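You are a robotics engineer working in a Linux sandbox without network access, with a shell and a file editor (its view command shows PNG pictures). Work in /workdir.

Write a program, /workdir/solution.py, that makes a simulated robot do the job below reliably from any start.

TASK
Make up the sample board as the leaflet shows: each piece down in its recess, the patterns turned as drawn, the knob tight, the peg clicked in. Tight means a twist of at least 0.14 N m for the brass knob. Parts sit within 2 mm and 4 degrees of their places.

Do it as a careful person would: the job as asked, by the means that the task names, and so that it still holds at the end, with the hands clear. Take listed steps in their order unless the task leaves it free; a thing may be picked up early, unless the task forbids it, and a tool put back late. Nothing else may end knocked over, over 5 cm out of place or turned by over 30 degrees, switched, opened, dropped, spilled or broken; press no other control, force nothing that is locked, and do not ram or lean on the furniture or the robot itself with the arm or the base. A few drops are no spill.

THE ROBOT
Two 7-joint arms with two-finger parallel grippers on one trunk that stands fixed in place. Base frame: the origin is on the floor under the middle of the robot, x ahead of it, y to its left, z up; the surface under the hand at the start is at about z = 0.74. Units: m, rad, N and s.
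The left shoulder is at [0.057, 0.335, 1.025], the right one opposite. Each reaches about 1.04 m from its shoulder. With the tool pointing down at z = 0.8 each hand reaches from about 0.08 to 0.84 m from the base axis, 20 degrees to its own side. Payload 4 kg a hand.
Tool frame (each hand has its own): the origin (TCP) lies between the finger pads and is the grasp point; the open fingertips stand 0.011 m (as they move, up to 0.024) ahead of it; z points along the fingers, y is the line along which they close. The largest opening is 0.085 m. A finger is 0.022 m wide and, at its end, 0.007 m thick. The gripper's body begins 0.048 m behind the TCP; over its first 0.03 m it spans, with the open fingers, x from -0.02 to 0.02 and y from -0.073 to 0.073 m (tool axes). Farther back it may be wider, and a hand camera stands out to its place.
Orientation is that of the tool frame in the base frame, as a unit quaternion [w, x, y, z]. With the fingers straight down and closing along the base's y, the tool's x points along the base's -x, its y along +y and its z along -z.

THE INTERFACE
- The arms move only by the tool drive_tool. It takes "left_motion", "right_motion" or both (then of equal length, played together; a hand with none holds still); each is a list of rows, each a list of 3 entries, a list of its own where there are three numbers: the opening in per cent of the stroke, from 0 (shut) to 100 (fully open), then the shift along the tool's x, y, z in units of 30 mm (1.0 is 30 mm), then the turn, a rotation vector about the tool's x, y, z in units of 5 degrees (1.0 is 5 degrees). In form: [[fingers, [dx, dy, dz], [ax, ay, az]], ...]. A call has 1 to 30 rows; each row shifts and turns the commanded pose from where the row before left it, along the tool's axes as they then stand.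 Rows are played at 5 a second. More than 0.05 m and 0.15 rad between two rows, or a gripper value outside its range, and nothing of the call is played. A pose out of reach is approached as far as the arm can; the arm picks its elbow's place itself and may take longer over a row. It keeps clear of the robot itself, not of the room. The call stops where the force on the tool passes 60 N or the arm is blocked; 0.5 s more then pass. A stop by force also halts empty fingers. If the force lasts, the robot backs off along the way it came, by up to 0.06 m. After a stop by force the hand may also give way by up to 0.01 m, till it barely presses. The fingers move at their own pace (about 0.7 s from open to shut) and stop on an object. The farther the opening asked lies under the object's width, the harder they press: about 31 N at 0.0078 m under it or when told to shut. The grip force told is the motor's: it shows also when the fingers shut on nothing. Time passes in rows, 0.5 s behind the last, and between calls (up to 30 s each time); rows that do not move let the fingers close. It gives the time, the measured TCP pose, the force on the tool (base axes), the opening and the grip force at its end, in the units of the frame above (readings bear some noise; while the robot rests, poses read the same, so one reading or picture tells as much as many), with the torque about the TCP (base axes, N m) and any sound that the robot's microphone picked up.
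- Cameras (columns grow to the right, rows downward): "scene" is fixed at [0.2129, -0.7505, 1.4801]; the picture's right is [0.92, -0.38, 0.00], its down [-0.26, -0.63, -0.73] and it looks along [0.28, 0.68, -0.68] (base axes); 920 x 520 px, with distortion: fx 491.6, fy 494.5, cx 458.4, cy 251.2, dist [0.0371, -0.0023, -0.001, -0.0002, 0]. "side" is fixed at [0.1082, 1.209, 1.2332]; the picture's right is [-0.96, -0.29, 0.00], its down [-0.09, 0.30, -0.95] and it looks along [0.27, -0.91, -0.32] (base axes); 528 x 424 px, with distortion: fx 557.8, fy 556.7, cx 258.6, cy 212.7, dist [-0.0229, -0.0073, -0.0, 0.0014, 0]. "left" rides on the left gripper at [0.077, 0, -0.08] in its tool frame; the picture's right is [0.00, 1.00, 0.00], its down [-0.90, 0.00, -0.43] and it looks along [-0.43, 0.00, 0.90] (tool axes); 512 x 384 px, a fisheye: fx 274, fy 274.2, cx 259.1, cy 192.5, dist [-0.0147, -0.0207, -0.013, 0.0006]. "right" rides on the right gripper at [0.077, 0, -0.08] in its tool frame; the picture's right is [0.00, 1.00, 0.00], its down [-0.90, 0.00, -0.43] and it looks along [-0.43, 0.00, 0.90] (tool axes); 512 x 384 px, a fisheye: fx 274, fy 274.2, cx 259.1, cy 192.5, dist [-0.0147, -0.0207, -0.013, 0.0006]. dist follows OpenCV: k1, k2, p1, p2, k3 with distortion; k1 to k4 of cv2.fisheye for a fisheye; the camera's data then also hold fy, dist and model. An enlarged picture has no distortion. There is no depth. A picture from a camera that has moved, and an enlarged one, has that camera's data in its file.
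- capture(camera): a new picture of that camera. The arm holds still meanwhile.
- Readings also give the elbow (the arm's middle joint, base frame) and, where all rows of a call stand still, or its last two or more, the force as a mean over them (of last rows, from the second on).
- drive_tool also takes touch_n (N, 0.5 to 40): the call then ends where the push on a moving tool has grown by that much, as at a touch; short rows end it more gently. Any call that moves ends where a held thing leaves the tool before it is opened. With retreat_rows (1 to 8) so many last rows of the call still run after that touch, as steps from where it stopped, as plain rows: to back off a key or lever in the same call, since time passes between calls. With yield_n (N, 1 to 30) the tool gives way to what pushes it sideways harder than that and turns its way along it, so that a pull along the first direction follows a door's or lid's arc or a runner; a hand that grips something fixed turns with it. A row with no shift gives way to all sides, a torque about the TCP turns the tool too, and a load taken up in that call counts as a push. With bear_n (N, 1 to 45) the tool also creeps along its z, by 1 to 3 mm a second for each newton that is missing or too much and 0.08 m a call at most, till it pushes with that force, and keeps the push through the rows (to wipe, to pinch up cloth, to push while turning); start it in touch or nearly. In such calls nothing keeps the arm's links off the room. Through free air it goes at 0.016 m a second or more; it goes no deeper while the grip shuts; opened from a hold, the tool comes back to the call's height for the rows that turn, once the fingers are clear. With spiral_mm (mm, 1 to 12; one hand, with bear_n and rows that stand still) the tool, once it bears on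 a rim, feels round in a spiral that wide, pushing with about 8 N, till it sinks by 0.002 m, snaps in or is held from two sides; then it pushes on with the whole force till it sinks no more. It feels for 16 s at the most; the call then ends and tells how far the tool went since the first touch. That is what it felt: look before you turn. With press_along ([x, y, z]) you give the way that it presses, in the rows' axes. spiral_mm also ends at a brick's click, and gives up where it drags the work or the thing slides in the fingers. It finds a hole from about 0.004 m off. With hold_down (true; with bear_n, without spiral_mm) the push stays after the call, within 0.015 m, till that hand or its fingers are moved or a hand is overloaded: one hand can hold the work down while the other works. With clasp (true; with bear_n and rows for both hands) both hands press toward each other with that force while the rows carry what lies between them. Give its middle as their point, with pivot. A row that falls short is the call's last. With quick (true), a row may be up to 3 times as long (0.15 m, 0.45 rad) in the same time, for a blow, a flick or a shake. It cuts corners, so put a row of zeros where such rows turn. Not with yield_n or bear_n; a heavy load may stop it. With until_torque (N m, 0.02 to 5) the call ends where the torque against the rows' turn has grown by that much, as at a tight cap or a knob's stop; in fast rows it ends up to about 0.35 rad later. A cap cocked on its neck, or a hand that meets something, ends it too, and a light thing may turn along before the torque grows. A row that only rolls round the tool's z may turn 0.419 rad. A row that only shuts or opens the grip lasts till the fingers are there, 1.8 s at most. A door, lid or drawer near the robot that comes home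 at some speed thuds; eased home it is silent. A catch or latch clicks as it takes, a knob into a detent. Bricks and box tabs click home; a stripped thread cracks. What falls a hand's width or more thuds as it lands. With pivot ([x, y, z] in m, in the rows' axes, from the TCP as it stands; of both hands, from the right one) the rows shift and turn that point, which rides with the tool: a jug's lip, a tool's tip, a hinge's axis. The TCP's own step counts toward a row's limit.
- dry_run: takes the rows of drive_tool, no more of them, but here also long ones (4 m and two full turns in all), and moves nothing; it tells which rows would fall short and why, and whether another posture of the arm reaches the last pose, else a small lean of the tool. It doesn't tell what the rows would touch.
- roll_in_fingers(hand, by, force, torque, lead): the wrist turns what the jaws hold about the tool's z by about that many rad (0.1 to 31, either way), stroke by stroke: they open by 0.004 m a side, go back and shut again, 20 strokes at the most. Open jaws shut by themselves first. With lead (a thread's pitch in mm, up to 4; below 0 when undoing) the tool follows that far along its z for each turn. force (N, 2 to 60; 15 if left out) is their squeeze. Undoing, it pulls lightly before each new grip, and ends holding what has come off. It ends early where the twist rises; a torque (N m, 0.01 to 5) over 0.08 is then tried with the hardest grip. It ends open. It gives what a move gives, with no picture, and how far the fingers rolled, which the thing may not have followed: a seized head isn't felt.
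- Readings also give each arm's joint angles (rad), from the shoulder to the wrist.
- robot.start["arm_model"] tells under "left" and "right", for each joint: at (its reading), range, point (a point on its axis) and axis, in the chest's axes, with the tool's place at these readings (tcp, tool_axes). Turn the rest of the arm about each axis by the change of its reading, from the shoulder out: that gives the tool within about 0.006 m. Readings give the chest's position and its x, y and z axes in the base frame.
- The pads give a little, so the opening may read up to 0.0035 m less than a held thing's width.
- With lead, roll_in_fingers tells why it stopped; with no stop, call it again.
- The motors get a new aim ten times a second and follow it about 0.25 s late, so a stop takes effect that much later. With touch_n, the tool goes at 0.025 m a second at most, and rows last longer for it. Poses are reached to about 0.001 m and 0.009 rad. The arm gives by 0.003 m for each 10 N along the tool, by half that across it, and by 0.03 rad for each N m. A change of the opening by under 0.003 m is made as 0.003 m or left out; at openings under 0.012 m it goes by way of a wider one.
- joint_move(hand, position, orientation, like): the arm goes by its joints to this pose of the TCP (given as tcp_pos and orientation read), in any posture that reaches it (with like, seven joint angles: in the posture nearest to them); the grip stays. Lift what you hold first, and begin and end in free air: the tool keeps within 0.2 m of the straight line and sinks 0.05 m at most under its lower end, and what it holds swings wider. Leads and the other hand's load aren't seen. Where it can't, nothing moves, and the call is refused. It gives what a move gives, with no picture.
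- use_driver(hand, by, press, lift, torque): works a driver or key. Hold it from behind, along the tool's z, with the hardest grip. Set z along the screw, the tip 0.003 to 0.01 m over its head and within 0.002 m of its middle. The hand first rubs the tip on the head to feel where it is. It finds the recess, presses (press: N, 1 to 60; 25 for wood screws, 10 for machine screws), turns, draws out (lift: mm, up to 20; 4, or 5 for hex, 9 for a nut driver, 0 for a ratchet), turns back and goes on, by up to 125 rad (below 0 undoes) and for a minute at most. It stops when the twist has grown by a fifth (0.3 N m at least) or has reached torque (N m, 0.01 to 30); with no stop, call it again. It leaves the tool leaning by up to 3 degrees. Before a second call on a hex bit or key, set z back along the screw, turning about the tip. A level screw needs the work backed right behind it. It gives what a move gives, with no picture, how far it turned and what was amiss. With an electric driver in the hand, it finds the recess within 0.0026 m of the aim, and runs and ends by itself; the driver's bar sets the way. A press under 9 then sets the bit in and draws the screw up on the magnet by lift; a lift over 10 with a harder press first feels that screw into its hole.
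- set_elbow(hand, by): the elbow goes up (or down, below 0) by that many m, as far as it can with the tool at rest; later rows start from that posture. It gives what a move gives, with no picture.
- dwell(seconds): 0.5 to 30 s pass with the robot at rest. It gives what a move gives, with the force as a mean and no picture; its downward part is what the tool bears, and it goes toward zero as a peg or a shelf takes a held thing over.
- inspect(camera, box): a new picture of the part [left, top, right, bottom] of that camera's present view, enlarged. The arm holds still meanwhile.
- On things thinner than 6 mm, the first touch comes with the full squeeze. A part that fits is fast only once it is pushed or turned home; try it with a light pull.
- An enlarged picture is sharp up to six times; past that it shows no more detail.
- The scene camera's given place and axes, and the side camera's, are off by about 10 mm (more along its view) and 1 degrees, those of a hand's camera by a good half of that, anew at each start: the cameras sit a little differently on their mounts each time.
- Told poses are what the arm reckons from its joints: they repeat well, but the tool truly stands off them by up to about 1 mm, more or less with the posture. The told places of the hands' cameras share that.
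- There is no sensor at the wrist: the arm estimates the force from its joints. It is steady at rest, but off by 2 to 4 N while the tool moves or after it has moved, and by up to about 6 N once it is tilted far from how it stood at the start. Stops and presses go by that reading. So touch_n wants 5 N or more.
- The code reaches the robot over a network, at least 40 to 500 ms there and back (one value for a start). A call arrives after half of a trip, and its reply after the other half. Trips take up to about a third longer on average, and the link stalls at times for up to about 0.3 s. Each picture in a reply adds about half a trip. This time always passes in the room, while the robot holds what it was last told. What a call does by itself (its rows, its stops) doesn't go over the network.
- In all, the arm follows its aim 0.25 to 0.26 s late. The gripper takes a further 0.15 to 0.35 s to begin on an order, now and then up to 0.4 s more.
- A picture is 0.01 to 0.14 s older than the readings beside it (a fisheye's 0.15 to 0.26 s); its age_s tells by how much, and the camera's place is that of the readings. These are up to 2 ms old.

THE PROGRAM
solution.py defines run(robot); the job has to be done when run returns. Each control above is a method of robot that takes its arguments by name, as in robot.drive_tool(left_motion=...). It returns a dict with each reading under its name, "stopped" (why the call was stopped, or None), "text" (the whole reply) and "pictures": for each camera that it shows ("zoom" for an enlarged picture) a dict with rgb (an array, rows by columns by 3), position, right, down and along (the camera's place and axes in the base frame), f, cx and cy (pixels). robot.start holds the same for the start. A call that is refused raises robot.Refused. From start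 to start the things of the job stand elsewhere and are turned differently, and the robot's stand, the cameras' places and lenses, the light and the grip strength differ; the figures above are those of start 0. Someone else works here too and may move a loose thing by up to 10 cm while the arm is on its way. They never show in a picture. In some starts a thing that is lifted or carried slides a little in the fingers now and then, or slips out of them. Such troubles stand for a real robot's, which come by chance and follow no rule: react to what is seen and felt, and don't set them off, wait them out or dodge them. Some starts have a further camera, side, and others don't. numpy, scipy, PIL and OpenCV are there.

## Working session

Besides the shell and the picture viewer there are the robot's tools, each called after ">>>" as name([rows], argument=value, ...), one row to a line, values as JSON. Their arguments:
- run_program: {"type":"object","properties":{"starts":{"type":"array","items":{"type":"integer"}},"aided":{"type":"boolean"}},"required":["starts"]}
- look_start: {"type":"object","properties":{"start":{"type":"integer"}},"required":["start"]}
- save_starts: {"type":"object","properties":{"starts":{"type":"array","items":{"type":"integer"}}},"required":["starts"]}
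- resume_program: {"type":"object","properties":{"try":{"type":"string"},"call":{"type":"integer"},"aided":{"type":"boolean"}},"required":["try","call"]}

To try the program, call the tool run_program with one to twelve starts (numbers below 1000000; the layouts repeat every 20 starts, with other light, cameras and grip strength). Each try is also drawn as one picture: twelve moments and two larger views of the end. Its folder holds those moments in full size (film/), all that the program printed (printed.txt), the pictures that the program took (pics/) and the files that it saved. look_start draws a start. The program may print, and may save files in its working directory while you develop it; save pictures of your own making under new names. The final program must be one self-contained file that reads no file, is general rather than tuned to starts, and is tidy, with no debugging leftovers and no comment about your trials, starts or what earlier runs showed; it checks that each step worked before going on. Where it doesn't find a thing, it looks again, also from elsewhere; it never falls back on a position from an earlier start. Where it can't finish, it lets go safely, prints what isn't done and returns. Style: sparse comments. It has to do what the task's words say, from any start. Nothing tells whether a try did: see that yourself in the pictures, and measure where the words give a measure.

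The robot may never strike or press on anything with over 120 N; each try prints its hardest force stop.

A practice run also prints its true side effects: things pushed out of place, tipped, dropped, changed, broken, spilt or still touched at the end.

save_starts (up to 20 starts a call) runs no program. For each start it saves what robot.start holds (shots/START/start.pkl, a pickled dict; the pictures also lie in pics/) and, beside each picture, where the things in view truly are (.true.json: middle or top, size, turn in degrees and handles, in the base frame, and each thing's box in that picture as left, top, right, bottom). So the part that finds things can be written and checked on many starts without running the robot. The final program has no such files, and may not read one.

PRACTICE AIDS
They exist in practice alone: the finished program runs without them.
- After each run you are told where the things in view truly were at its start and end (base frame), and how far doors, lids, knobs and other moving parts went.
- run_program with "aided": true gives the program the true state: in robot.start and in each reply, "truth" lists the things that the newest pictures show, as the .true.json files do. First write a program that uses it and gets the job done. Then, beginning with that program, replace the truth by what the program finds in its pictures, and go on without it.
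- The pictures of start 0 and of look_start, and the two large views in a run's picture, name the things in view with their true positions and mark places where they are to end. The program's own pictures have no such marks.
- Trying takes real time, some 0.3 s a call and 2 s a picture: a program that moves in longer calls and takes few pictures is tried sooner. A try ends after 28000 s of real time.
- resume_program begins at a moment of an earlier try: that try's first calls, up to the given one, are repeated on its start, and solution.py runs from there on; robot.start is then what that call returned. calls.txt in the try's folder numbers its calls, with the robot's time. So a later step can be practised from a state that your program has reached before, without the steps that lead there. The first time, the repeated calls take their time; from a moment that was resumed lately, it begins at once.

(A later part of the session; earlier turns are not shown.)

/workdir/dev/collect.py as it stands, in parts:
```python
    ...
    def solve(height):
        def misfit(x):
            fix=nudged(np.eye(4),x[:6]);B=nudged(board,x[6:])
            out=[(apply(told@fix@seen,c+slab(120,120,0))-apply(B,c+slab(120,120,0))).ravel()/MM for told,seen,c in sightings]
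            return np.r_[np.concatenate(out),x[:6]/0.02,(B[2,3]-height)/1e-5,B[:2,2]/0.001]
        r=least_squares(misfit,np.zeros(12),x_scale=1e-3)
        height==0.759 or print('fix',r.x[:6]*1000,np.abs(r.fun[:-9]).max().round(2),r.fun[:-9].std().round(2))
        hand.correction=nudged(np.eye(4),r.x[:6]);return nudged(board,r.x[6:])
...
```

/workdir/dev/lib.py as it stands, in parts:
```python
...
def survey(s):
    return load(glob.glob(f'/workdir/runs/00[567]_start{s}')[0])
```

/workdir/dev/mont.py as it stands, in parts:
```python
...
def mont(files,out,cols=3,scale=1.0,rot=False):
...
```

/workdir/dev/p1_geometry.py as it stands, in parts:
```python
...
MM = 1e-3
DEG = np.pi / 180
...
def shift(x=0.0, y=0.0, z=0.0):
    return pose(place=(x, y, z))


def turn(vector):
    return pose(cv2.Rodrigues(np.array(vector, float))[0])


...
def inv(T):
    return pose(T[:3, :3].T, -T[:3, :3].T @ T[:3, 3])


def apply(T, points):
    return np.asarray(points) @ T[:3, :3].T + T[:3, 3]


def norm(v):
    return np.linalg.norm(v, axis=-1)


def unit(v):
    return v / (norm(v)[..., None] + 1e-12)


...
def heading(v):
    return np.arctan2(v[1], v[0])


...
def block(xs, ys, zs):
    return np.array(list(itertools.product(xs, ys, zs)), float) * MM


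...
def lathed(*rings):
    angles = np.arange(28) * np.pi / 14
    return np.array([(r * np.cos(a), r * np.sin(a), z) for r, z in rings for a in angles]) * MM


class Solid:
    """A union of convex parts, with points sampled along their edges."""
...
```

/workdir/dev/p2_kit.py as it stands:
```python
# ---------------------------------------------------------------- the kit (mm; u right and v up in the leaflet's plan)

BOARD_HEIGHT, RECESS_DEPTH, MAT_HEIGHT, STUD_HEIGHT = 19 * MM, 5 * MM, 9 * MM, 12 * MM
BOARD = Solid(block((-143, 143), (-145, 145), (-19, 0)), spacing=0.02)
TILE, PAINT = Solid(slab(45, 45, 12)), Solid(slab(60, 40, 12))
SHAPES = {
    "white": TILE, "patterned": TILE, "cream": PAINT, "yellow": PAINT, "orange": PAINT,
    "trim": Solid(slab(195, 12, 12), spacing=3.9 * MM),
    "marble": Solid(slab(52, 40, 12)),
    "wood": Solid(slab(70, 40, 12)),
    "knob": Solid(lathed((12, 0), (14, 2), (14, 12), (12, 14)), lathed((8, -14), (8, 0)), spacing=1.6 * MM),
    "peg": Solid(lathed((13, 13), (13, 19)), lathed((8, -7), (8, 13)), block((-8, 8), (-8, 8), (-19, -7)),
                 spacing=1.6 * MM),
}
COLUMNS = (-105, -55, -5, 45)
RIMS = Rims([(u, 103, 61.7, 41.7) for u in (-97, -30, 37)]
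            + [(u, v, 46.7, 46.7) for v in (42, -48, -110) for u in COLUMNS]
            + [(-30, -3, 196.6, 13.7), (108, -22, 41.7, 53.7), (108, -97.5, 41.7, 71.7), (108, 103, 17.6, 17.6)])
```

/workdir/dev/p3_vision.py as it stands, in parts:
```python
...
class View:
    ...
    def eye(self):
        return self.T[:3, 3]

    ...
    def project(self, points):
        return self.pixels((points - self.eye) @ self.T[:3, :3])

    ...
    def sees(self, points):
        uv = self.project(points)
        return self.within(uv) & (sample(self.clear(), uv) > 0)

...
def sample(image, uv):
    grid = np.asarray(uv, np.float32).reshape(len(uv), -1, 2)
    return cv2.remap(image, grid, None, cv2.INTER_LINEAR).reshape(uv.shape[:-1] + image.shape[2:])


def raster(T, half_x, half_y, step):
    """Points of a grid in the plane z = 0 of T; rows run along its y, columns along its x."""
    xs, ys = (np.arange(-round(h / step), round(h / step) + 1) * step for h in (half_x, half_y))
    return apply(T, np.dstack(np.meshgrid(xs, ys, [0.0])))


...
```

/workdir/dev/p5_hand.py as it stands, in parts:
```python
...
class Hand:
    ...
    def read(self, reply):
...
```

```bash
cd /workdir && cat dev/collect.py dev/lib.py dev/t5.py dev/t6.py dev/mont.py
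```

```text
import pickle,time
np.set_printoptions(precision=2,suppress=True,linewidth=170)
LOG=[]
_look=Hand.look
def look(self,point,radius):
    v=_look(self,point,radius);LOG.append(dict(hand=self.name,tool=v.tool,opening=self.opening,correction=self.correction,tag=TAG));return v
Hand.look=look
TAG=''
def calibrate(hand,board):
    near=unit((hand.shoulder-board[:3,3])*(1,1,0))
    middle=board[:3,3]+0.04*near
    sightings=[]
    for roll,(dx,dy) in zip((-135,-45,45,135),((-1,-1),(1,1),(-1,1),(1,-1))):
        hand.move(hand.over(middle+(0.055*dx,0.055*dy*hand.side,0.13),hand.side*roll*DEG))
        view=hand.look(apply(hand.at,(0.0,0,0.13)),0.11)
        T,support=find_board(view,board,0.035,(-2,0,2))
        if support<.85: print('cal',support)
        sightings.append((view.tool@MOUNT,inv(view.T)@T,apply(inv(T),hand.at[:3,3])*(1,1,0)))
    def solve(height):
        def misfit(x):
            fix=nudged(np.eye(4),x[:6]);B=nudged(board,x[6:])
            out=[(apply(told@fix@seen,c+slab(120,120,0))-apply(B,c+slab(120,120,0))).ravel()/MM for told,seen,c in sightings]
            return np.r_[np.concatenate(out),x[:6]/0.02,(B[2,3]-height)/1e-5,B[:2,2]/0.001]
        r=least_squares(misfit,np.zeros(12),x_scale=1e-3)
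        height==0.759 or print('fix',r.x[:6]*1000,np.abs(r.fun[:-9]).max().round(2),r.fun[:-9].std().round(2))
        hand.correction=nudged(np.eye(4),r.x[:6]);return nudged(board,r.x[6:])
    B=solve(0.759)
    spot=apply(B,(0.108,0.073,0))
    if hand.side>0: spot=apply(B,(-0.08,-0.079,0))
    for w in (0,0.047,0.075):
        hand.width=w
        facing=heading(B[:3,1])
        hand.move(tool_pose(spot+0.06*Z,facing));hand.move(tool_pose(spot+(tip_length(w)+0.005)*Z,facing))
        t=hand.feel(tool_pose(spot+(tip_length(w)-0.006)*Z,facing))
        t or print('no touch')
        B=solve(hand.at[2,3]-tip_length(w));break
    hand.width=STROKE
    hand.move(shift(z=.1)@hand.aim)
    print('board',B[:3,3]*1000,round(heading(B[:3,0])/DEG,2))
    return B
def run(robot):
    global TAG,FULL
    FULL=False
    hands=[Hand(robot,n) for n in('left','right')]
    T,_=max((find_board(View(robot.start['pictures'][c]),shift(.5,0,.759)@turn(-np.pi/2*Z),.25,range(-40,41,4)) for c in('left','right')),key=lambda f:f[1])
    board=shift(*T[:2,3],0.759)@turn(heading(T[:3,0])*Z)
    boards={}
    try:
      for hand,other in (hands,hands[::-1]):
        other.park()
        TAG='cal';B=boards[hand.name]=calibrate(hand,board)
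        TAG='survey'
        for dx,dy in ((0.11,.24),(0,.24),(-.11,.24),(-.11,.42),(0,.42),(.11,.42)):
            hand.move(hand.over(B[:3,3]+(dx,dy*hand.side,0.26),-hand.side*150*DEG))
            hand.look(apply(hand.at,(-0.01,0,0.26)),0.2)
        if hand.side<0:
            TAG='leaflet'
            for dy in (-0.1,0.03):
                hand.move(hand.within_reach(tool_pose(B[:3,3]+(0.03,dy,0.25),np.pi,-0.75*Y)))
                hand.look(B[:3,3]+(0.27,0,0.09),0.26)
            if FULL:
                TAG='hand'
                hand.move(tool_pose((0.45,-0.25,0.95),0.-0.4))
                v=View(robot.start['pictures']['scene']);u=v.project(apply(hand.at,(0,0,-.1)))
                robot.inspect(camera='scene',box=[int(a) for a in np.r_[u-130,u+130]])
                hand.park();hands[0].move(tool_pose((0.4,0.5,1.1),0.39))
                for f in (0.39,0.39+np.pi/2):
                    hands[0].move(tool_pose((0.4,0.5,1.1),f))
                    v=View(robot.start['pictures']['side']);u=v.project(apply(hands[0].at,(0,0,-.02)))
                    pic=robot.inspect(camera='side',box=[int(max(0,a)) for a in np.r_[u-130,u+130]])['pictures']['zoom']
                    boards['h%.1f'%f]=(pic,hands[0].at)
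    finally:
        pickle.dump((LOG,boards),open('log.pkl','wb'))
import glob,sys,pickle,json,time
for _f in sorted(glob.glob('/workdir/dev/p[0-9]*_*.py')): exec(compile(open(_f).read(),_f,'exec'))
sys.path.insert(0,'/workdir/dev')
from mont import mont
np.set_printoptions(precision=2,suppress=True,linewidth=170)
def truth(s):
    seen={}
    for f in glob.glob(f'/workdir/shots/{s%20}/pics/*.true.json'):
        for t in json.load(open(f))['things']: seen[(t['name'],tuple(t['centre']))]=t
    return list(seen.values())
def draw(view,items,im=None,k=1):
    im=cv2.resize(view.rgb,None,fx=k,fy=k,interpolation=cv2.INTER_CUBIC) if im is None else im
    for it in items:
        shape,T=it[:2];col=it[2] if len(it)>2 else (255,0,0)
        p,_=shape.edges(apply(inv(T),view.eye))
        for u,v in (view.project(apply(T,p))+.5)*k-.5:
            if 0<=u<im.shape[1]-1 and 0<=v<im.shape[0]-1: cv2.circle(im,(int(round(u)),int(round(v))),1 if k>1 or view.f>600 else 0,col,-1)
    return im
def load(folder):
    LOG,extra=pickle.load(open(folder+'/log.pkl','rb'))
    fs=sorted(glob.glob(folder+'/pics/*zoom.png'),key=lambda f:int(f.split('/')[-1].split('_')[0]));out=[]
    for e,f in zip(LOG,fs):
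        c=json.load(open(f[:-3]+'json'));c['rgb']=cv2.imread(f)[...,::-1].copy()
        v=View(c);v.tool=e['tool'];v.T=v.tool@MOUNT@e['correction'];v.blockers=hand_solids(v.tool,e['opening']);v.e=e;v.file=f;out.append(v)
    return out,extra
def survey(s):
    return load(glob.glob(f'/workdir/runs/00[567]_start{s}')[0])
from lib import *
import warnings;warnings.simplefilter('ignore')
ims=[]
for s in (4,9,10,12,16,19):
    V,B=survey(s);V=[v for v in V if v.e['tag']=='survey']
    P=raster(B['left'],.6,.3,.0014);L=[]
    for v in V:
        uv=v.project(P);a=sample(v.rgb,uv).astype('f4');a[~(v.within(uv)&(sample(v.clear(),uv)>0))]=np.nan;L.append(a)
    ims.append(np.nan_to_num(np.nanmedian(L,axis=0)).astype('u1')[::-1])
mont(ims,'/workdir/pics/a.png',2)
from lib import *
V,B=survey(0);corr={v.e['hand']:v.e['correction'] for v in V}
def views(run,tag):
    out=[]
    for e in pickle.load(open(f'/workdir/runs/{run}_start0/out.pkl','rb')):
        if e['tag']==tag:
            v=View(e['pic']);v.T=v.T@corr[e['hand']];out.append(v)
    return out
def tune(make,x,T,vs):
    x=np.array(x,float)
    T,s=fit(make(x),T,vs,(8,6,5,4,3,2,1.5,1,1));print(T[:3,3]*1000,s)
    Ts=[T]*len(vs)
    def score(x,upd=False):
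        sh=make(x);tot=0
        for i,v in enumerate(vs):
            Ti,_=fit(sh,Ts[i],[v],(1,.6,.4),(.001,.001,.00005,.003,.003,.01),axes=v.T)
            J,o,st=match_edges(sh,Ti,v,.0008,());tot+=np.mean(st*np.exp(-.5*(o/.0002)**2))
            if upd: Ts[i]=Ti
        return tot/len(vs)
    best=score(x,True)
    for d in (1,.5,.5,.25,.25,.1):
        for k in range(len(x)):
            for sg in (1,-1):
                y=x.copy();y[k]+=sg*d
                try: sc=score(y)
                except Exception: continue
                if sc>best: best,x=sc,y
    score(x,True);print(x,best,[t[:3,3]*1000 for t in Ts])
    return [draw(v,[(make(x),t)])[60:460,50:450] for v,t in zip(vs,Ts)]
ims=tune(lambda x:Solid(lathed((x[0]-x[1],x[2]),(x[0],x[2]+x[1]),(x[0],14-x[3]),(x[0]-x[3],14)),lathed((x[4],x[5]),(x[4],x[2])),spacing=.0016),[14,2,0,2,8,-14],shift(.673,-.333,.754)@DOWN,views('003','knob'))
ims+=tune(lambda x:Solid(lathed((x[0],x[1]),(x[0],x[2])),lathed((x[3],x[4]),(x[3],x[1])),block((-x[5],x[5]),(-x[5],x[5]),(-19,x[4])),spacing=.0016),[12.5,14,19,8,-7,8],shift(.588,.419,.768)@turn(.5*Z),views('004','peg'))
mont(ims,'/workdir/pics/a.png',3,1,True)
import sys
from PIL import Image
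def mont(files,out,cols=3,scale=1.0,rot=False):
    ims=[Image.open(f).convert('RGB') if isinstance(f,str) else Image.fromarray(f).convert('RGB') for f in files]
    if rot: ims=[i.rotate(180) for i in ims]
    ims=[i.resize((int(i.width*scale),int(i.height*scale)),Image.LANCZOS) for i in ims]
    w=max(i.width for i in ims);h=max(i.height for i in ims)
    rows=(len(ims)+cols-1)//cols
    M=Image.new('RGB',(w*min(cols,len(ims)),h*rows))
    for k,i in enumerate(ims): M.paste(i,((k%cols)*w,(k//cols)*h))
    M.save(out)
if __name__=='__main__':
    mont(sys.argv[4:],sys.argv[1],int(sys.argv[2]),float(sys.argv[3]))
```

```bash
cd /workdir/dev && export OMP_NUM_THREADS=1 OPENBLAS_NUM_THREADS=1 && sed -i 's/\[14,2,0,2,8,-14\],shift(.673,-.333,.754)/[16,2.2,0,2.2,9,-14],shift(.676,-.339,.754)/; s/\[12.5,14,19,8,-7,8\],shift(.588,.419,.768)/[12,13,19,7.5,-7.5,8],shift(.5865,.413,.768)/' t6.py && time python3 t6.py && cp ../pics/a.png ../pics/b.png && python3 t5.py
```

```text
[ 677.78 -340.43  752.51] 0.781597121607844
[ 16.25   2.7   -1.     2.2    9.15 -13.9 ] 0.7070591200536008 [array([ 677.81, -340.06,  752.53]), array([ 677.8 , -340.81,  752.53]), array([ 677.79, -340.31,  752.24])]
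[586.69 413.15 767.43] 0.5487808225951496
[11.   12.9  18.9   7.5  -7.4   7.75] 0.43974462208800286 [array([587.08, 412.63, 767.63]), array([586.49, 413.17, 766.99]), array([586.66, 413.42, 768.04])]
real	0m4.458s
user	0m4.355s
sys	0m0.108s
```

View /workdir/pics/b.png

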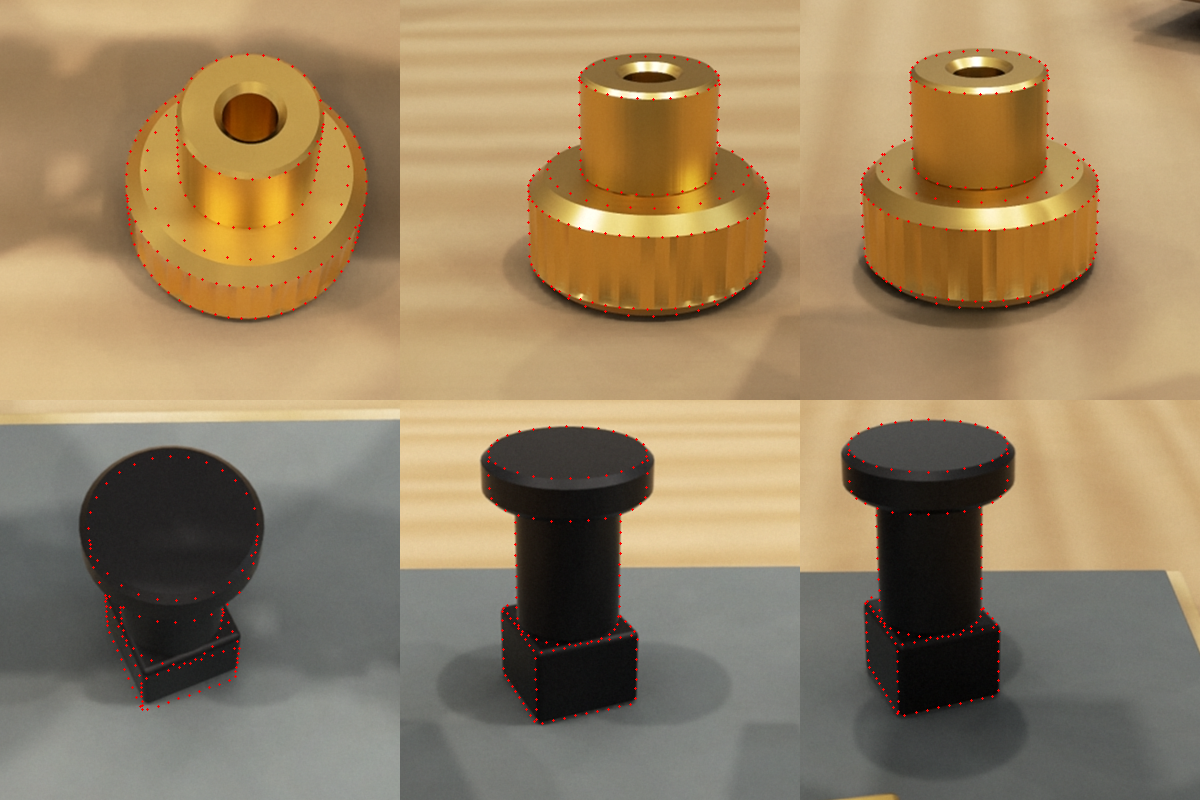

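View /workdir/pics/a.png

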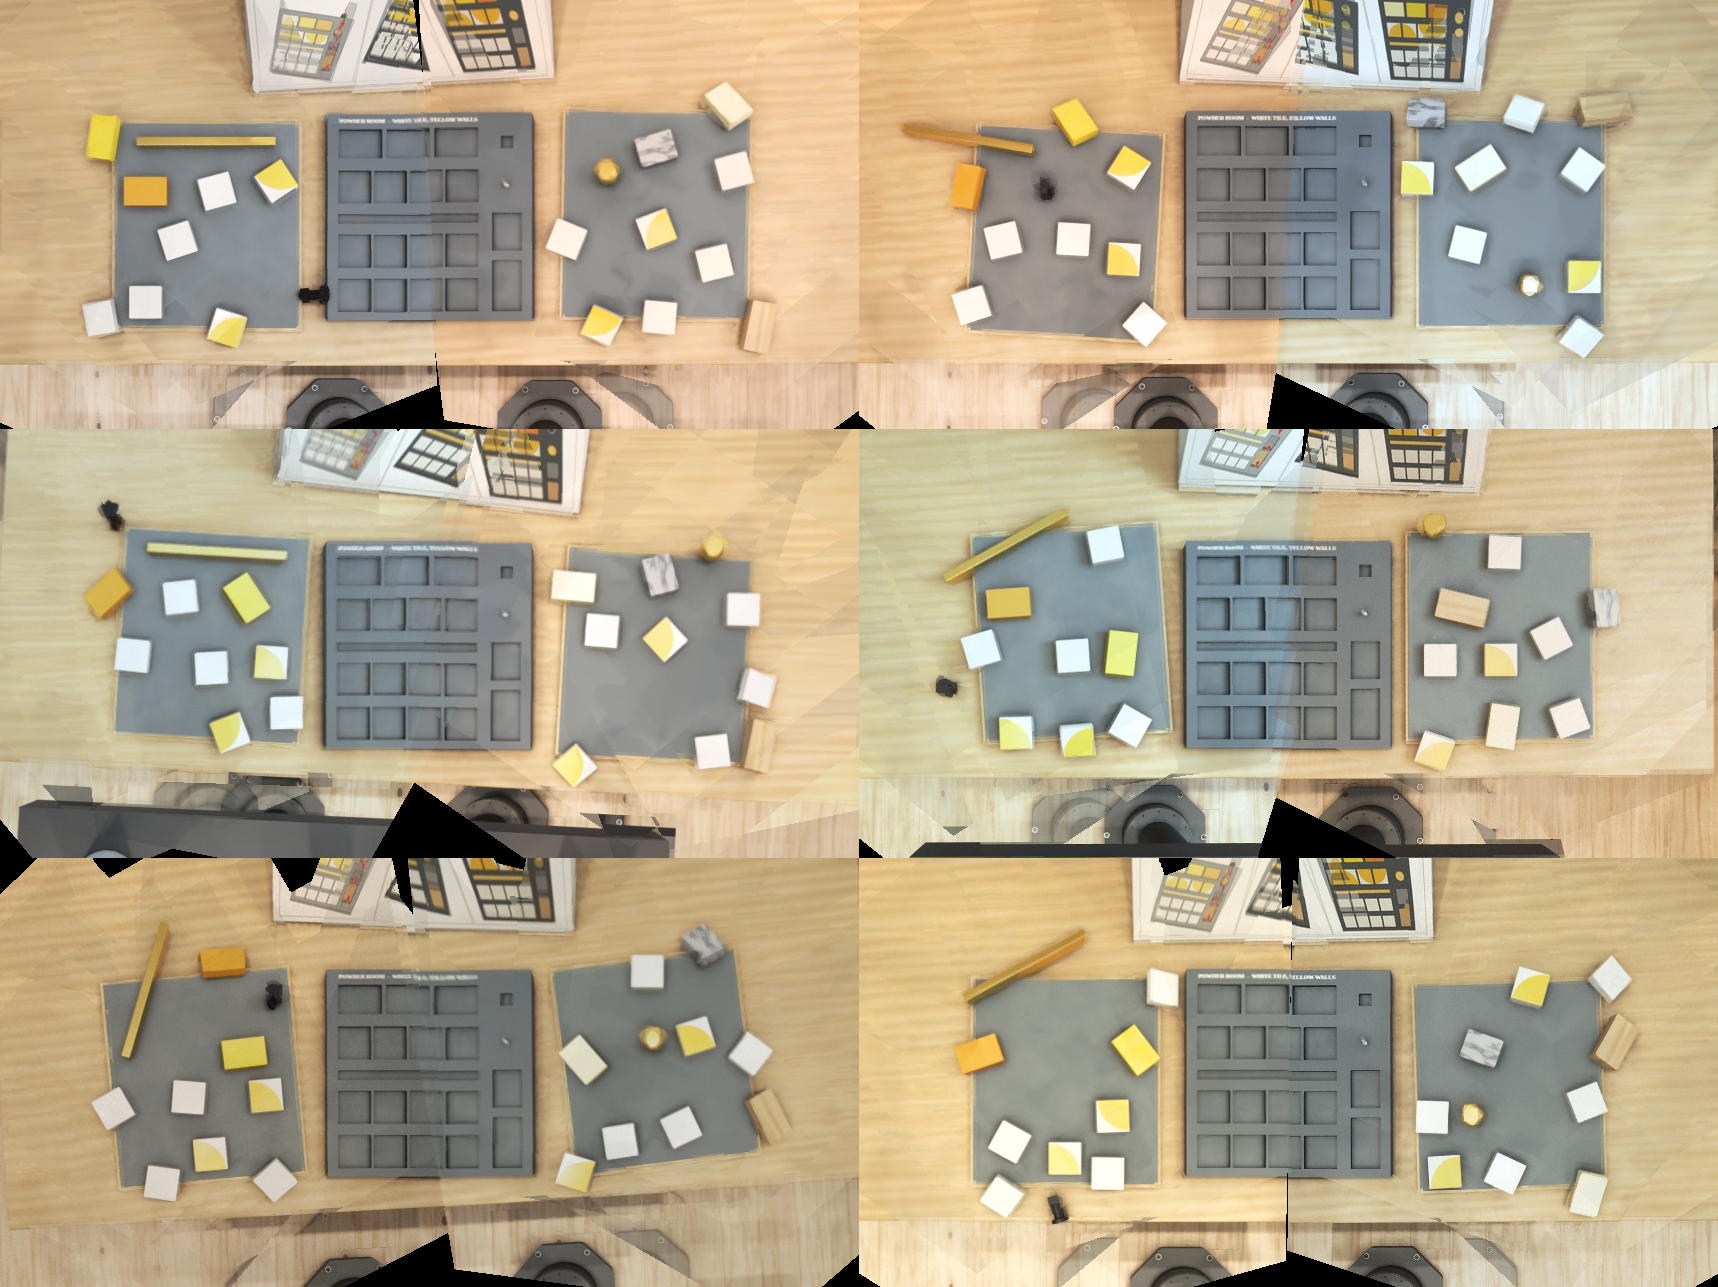

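View /workdir/start0/pics/000_scene.png

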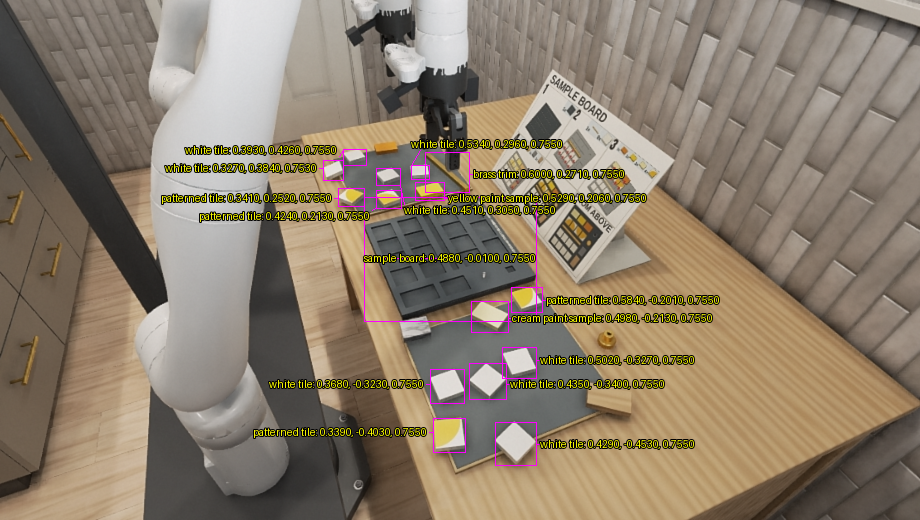

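```bash
cd /workdir/dev && export OMP_NUM_THREADS=1 OPENBLAS_NUM_THREADS=1 && cat > t7.py <<'E'
from lib import *
ims=[]
for s in range(20):
    V,B=survey(s);V=[v for v in V if v.e['tag']=='leaflet']
    ims.append(V[0].rgb[::-1,::-1][0:512,0:512].copy() if False else V[0].rgb)
mont(ims,'/workdir/pics/a.png',5,0.78)
E
python3 t7.py
```

```text
(no output)
```

View /workdir/pics/a.png

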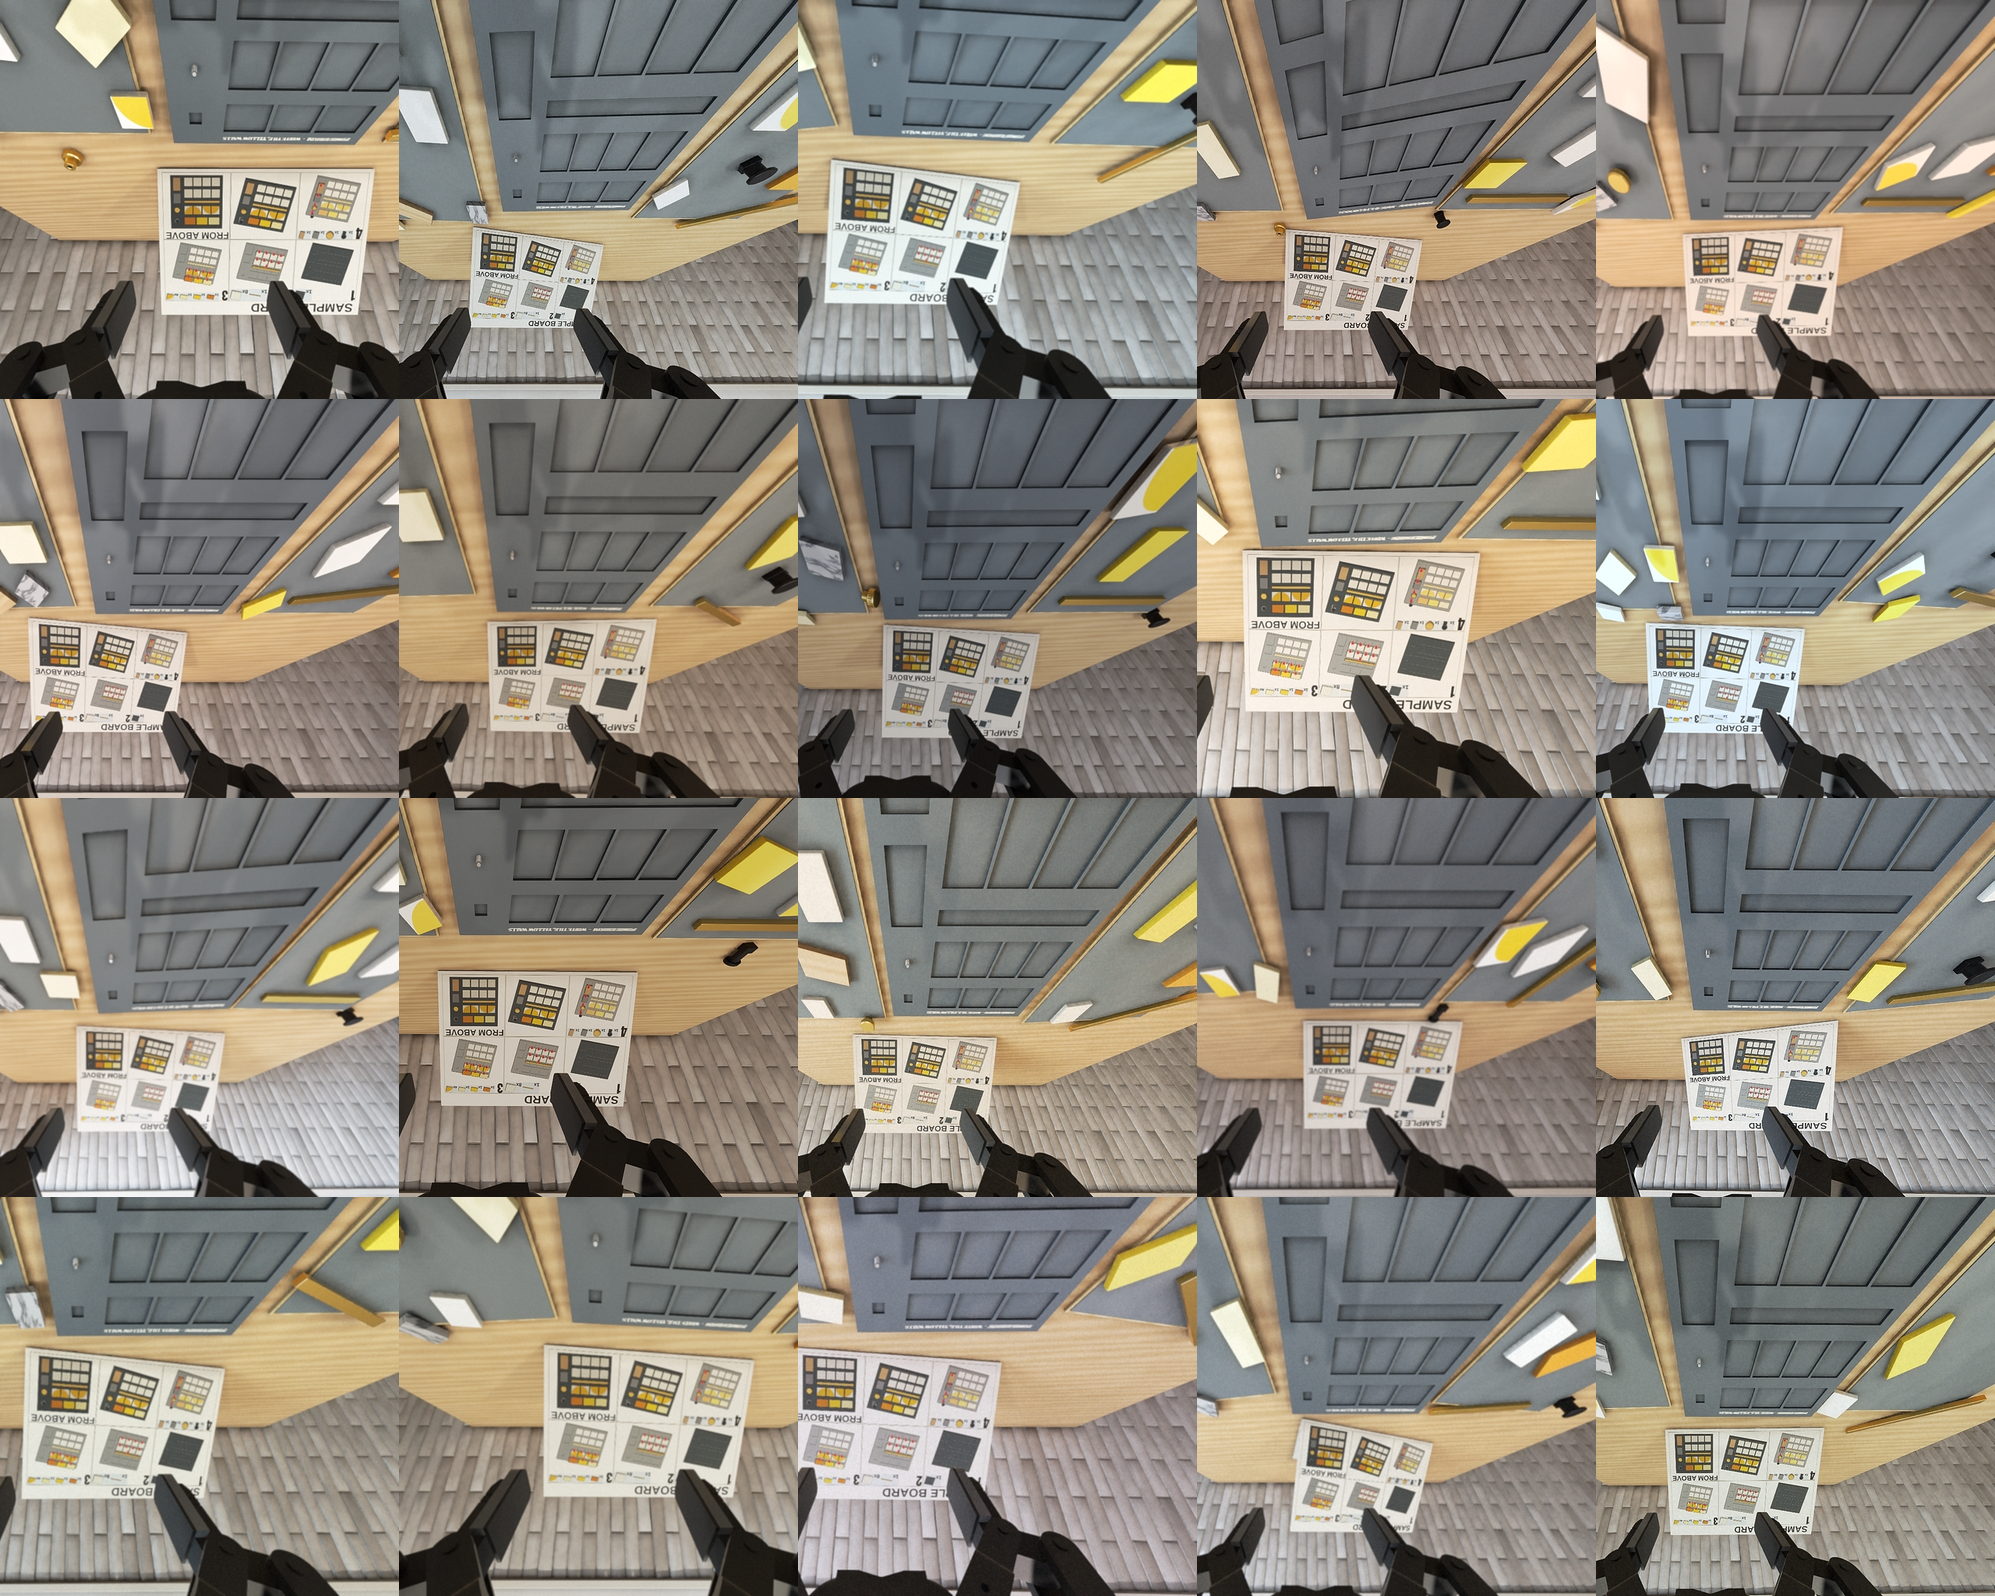

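```bash
cd /workdir/dev && export OMP_NUM_THREADS=1 OPENBLAS_NUM_THREADS=1 && cat > t7.py <<'E'
from lib import *
sift=cv2.SIFT_create()
V,B=survey(8);ref=[v for v in V if v.e['tag']=='leaflet'][0].rgb
src=np.float32([(58,197),(362,197),(337,402),(62,400)]);dst=np.float32([(740,580),(0,580),(0,0),(740,0)])
ref=cv2.warpPerspective(ref,cv2.getPerspectiveTransform(src,dst),(740,580),flags=cv2.INTER_CUBIC)
k0,d0=sift.detectAndCompute(ref,None)
ims=[];out={}
for s in range(20):
    V,B=survey(s);V=[v for v in V if v.e['tag']=='leaflet'];L=[];C=[]
    for v in V:
        im=cv2.resize(v.rgb,None,fx=3,fy=3,interpolation=cv2.INTER_CUBIC)
        k,d=sift.detectAndCompute(im,None)
        m=[a for a,b in cv2.BFMatcher().knnMatch(d0,d,2) if a.distance<.8*b.distance]
        H,mask=cv2.findHomography(np.float32([k[a.trainIdx].pt for a in m]),np.float32([k0[a.queryIdx].pt for a in m]),cv2.RANSAC,3)
        L.append(cv2.warpPerspective(im,H,(740,580),flags=cv2.INTER_CUBIC))
        c=(cv2.perspectiveTransform(dst[None],np.linalg.inv(H))[0]+.5)/3-.5
        C.append((v.eye,unit(np.c_[(c-v.centre)/v.f,np.ones(4)]@v.T[:3,:3].T)))
    P=[]
    for i in range(4):
        A=sum(np.eye(3)-np.outer(r[i],r[i]) for e,r in C);b=sum((np.eye(3)-np.outer(r[i],r[i]))@e for e,r in C);P.append(np.linalg.solve(A,b))
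    P=apply(inv(B['right']),np.array(P))*1000
    print(s,(P[0]+P[1])/2,(P[2]+P[3]-P[0]-P[1])/2,norm(P[0]-P[1]).round(),norm(P[2]-P[3]).round(),round(heading(P[0]-P[1])/DEG))
    ims.append(np.mean(L,0).astype('u1')[340:570,500:730])
mont(ims,'/workdir/pics/a.png',7,1.1)
E
python3 t7.py
```

```text
0 [-23.53 218.55 -13.69] [ -5.39 148.26 259.51] 421.0 426.0 1
1 [ 33.67 247.56 -12.29] [ 26.76 146.4  256.55] 417.0 424.0 -12
2 [-12.6  244.77 -13.33] [ 14.14 151.27 259.57] 420.0 430.0 -7
3 [  6.93 236.97 -14.66] [ 33.51 144.98 260.64] 423.0 427.0 -14
4 [-36.56 190.72 -10.22] [-10.83 147.57 256.65] 416.0 422.0 3
5 [104.21 192.31 -10.69] [ 14.96 149.11 257.21] 416.0 425.0 -7
6 [-36.73 181.11 -12.31] [ -6.91 148.63 259.02] 420.0 426.0 2
7 [-58.96 189.61 -13.57] [  8.67 151.65 259.09] 421.0 429.0 -4
8 [-30.39 168.09  -5.61] [  3.16 148.72 254.21] 410.0 421.0 -2
9 [ 59.41 190.62 -13.44] [  3.21 148.46 260.35] 421.0 427.0 -2
10 [ -0.45 220.58 -16.1 ] [ 15.28 148.79 262.23] 425.0 430.0 -6
11 [ -5.61 250.73 -11.29] [ -1.33 151.63 257.75] 418.0 427.0 0
12 [ 60.13 229.21 -14.97] [  2.52 151.31 260.87] 423.0 431.0 -1
13 [-81.96 196.62 -12.69] [ -1.69 148.67 260.1 ] 421.0 428.0 0
14 [-11.59 222.89 -13.66] [-31.22 147.87 260.08] 421.0 430.0 11
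15 [  0.75 217.25 -13.15] [ 19.17 146.54 260.56] 421.0 427.0 -8
16 [ -6.16 214.63 -12.56] [  1.82 149.18 258.85] 419.0 426.0 -2
17 [ 66.76 214.04 -10.17] [ 13.95 145.59 258.3 ] 417.0 423.0 -6
18 [-81.02 217.64 -10.35] [ 32.14 146.05 258.13] 418.0 425.0 -13
19 [ -5.11 195.03 -12.34] [ -5.19 149.54 258.38] 419.0 426.0 1
```

View /workdir/pics/a.png

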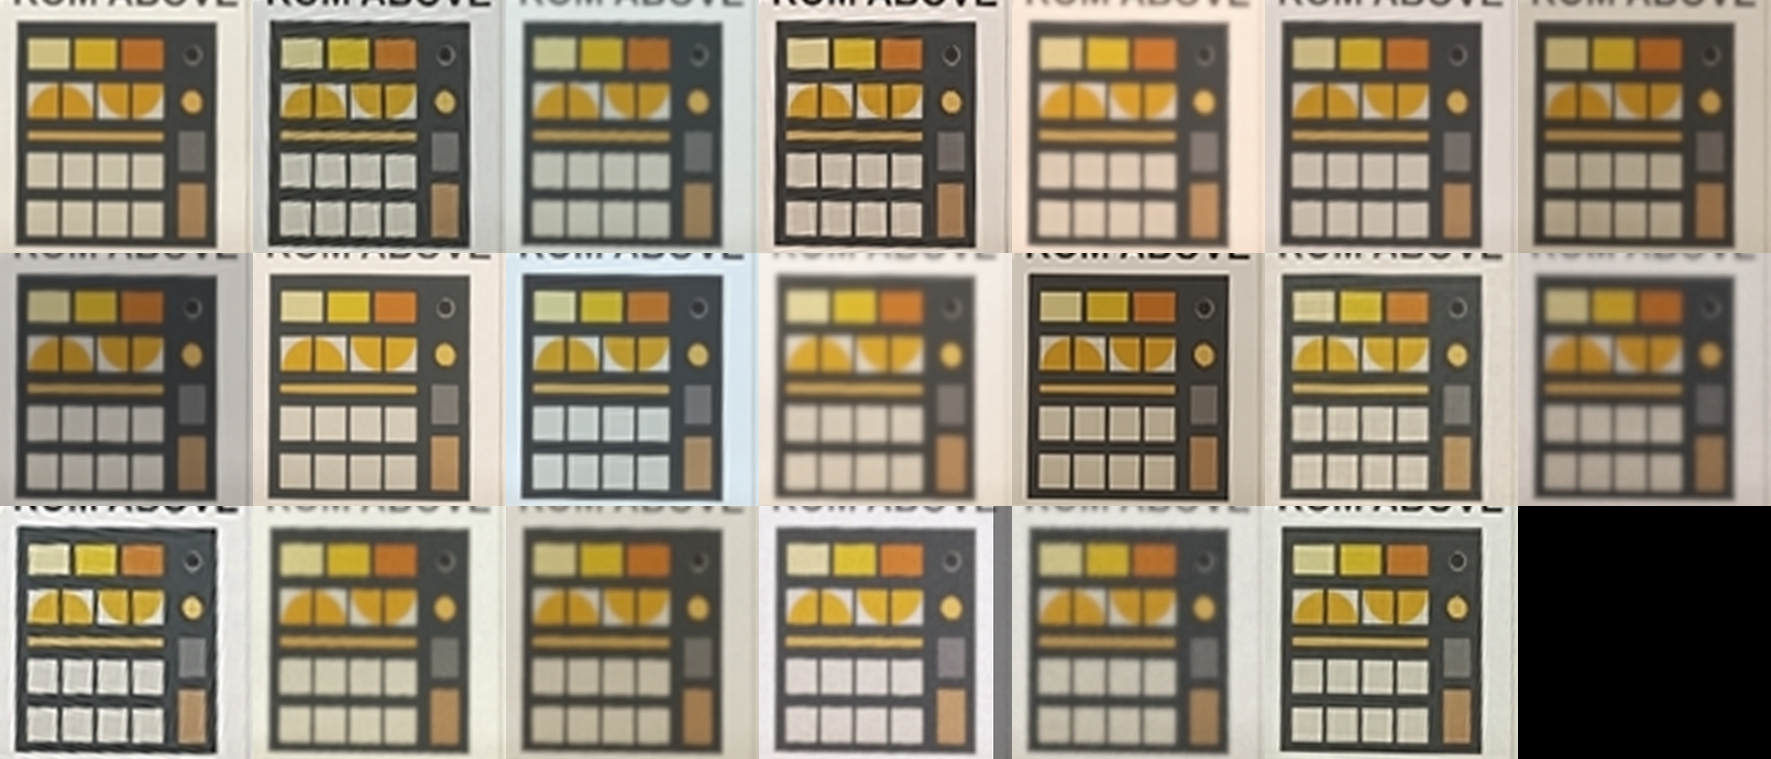

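```bash
cd /workdir/dev && export OMP_NUM_THREADS=1 OPENBLAS_NUM_THREADS=1 && python3 - <<'E'
import re
s=open('p2_kit.py').read()
a=s.index('    "knob"');b=s.index('}\nCOLUMNS')
s=s[:a]+'''    "knob": Solid(lathed((13.5, -1), (16, 1.5), (16, 11), (14, 13)), lathed((9, -14), (9, -1)), spacing=1.6 * MM),
    "peg": Solid(lathed((12, 13), (12, 18), (11, 19)), lathed((7.5, -7), (7.5, 13)),
                 block((-7.9, 7.9), (-7.9, 7.9), (-19, -7)), spacing=1.6 * MM),
'''+s[b:]
open('p2_kit.py','w').write(s)
E
cat > t8.py <<'E'
from lib import *
def mosaic(views, points):
    layers = np.full((len(views),) + points.shape, np.inf, np.float32)
    for layer, view in zip(layers, views):
        seen = view.sees(points)
        layer[seen] = sample(view.lab(), view.project(points))[seen]
    count = np.isfinite(layers).sum(0)
    layers.sort(axis=0)
    middle = np.take_along_axis(layers, np.stack([np.maximum(count - 1, 0) // 2, count // 2]), 0).mean(0)
    return np.where(count > 0, middle, 0).astype(np.float32), count[..., 0] > 0
def rectangles(lab, seen, frame, step, shapes):
    lab=cv2.GaussianBlur(lab,(0,0),0.8)
    valid=cv2.erode(seen.astype(np.uint8),np.ones((7,7),np.uint8))
    gx,gy=(cv2.Scharr(lab,-1,a,1-a,scale=1/32)*valid[...,None] for a in (1,0))
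    tensor=np.dstack([(gx*gx-gy*gy).sum(2),2*(gx*gy).sum(2)])
    side=int(np.hypot(*seen.shape))//2*2+1
    out=[]
    for yaw in np.arange(0,90,3)*DEG:
        R=turn(yaw*Z)[:2,:2]
        M=np.c_[R,np.array(seen.shape[::-1])//2-R@(side//2,side//2)]
        g=cv2.warpAffine(tensor@np.float32([np.cos(2*yaw),np.sin(2*yaw)]),M,(side,side),flags=cv2.INTER_LINEAR|cv2.WARP_INVERSE_MAP)
        g=np.sign(g)*np.sqrt(np.abs(g));g/=np.abs(g)+2.5
        for quarter in (0,1):
            ends,sides=(g,-g) if quarter==0 else (-g.T,g.T)
            ends=cv2.GaussianBlur(cv2.dilate(ends,np.ones((1,3))),(5,1),1);sides=cv2.GaussianBlur(cv2.dilate(sides,np.ones((3,1))),(1,5),1)
            for shape in shapes:
                a,b=np.round(shape.size[:2]/step/2).astype(int)
                if quarter and a==b: continue
                e,s=cv2.blur(ends,(1,2*b-1)),cv2.blur(sides,(2*a-1,1))
                four=np.array([np.roll(e,a,1),np.roll(e,-a,1),np.roll(s,b,0),np.roll(s,-b,0)])
                score=(four.mean(0)+four.min(0))/2
                for r,c in np.argwhere((score>0.22)&(score==cv2.dilate(score,np.ones((11,11))))):
                    x,y=(np.array((r,c) if quarter else (c,r))-side//2)*step
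                    out.append((score[r,c],shape,frame@turn(yaw*Z)@shift(x,y)@turn(quarter*np.pi/2*Z)))
    out.sort(key=lambda o:-o[0]);kept=[]
    for o in out:
        if not any(k[1] is o[1] and norm(k[2][:3,3]-o[2][:3,3])<0.015 for k in kept): kept.append(o)
    return kept
if __name__=='__main__':
  ims=[]
  for s in map(int,sys.argv[1:]):
    V,B=survey(s)
    for h,sg in(('left',-1),('right',1)):
        vs=[v for v in V if v.e['tag']=='survey' and v.e['hand']==h]
        t0=time.time()
        frame=B[h]@shift(sg*.35,0,0);step=1.25*MM
        lab,seen=mosaic(vs,raster(frame,.26,.3,step));t1=time.time()
        shapes=[TILE,PAINT,SHAPES['trim'],SHAPES['marble'],SHAPES['wood']]
        R=rectangles(lab,seen,frame,step,shapes);print(len(R),t1-t0,time.time()-t1)
        im=(cv2.cvtColor(lab,cv2.COLOR_Lab2RGB)*255).astype('u1');done=[]
        for sc,sh,T in R:
            if any(norm(T[:3,3]-d)<.035 for d in done): continue
            done.append(T[:3,3])
            c=apply(inv(frame)@T,sh.corners[[0,2,6,4]])[:,:2]/step+np.array(seen.shape[::-1])//2
            cv2.polylines(im,[c.round().astype(np.int32)],True,[(255,0,0),(0,160,0),(0,0,255),(255,0,255),(0,200,255)][shapes.index(sh)])
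            cv2.putText(im,'%d'%(sc*100),tuple(c.mean(0).astype(int)-(8,-4)),0,.4,(0,0,0))
        ims.append(im)
  mont(ims,'/workdir/pics/a.png',4)
E
python3 t8.py 4 9 10 16 19 14
```

```text
339 0.41524839401245117 1.6690869331359863
264 0.2664461135864258 1.5223300457000732
254 0.25214195251464844 1.4976425170898438
445 0.25197362899780273 1.8864638805389404
322 0.25834035873413086 1.7557599544525146
346 0.25051450729370117 1.6499783992767334
304 0.2752807140350342 1.691892385482788
250 0.2765371799468994 1.794893741607666
358 0.26529860496520996 1.877640962600708
349 0.25952982902526855 1.8660557270050049
367 0.2648794651031494 1.7772574424743652
358 0.24140238761901855 1.6904056072235107
```

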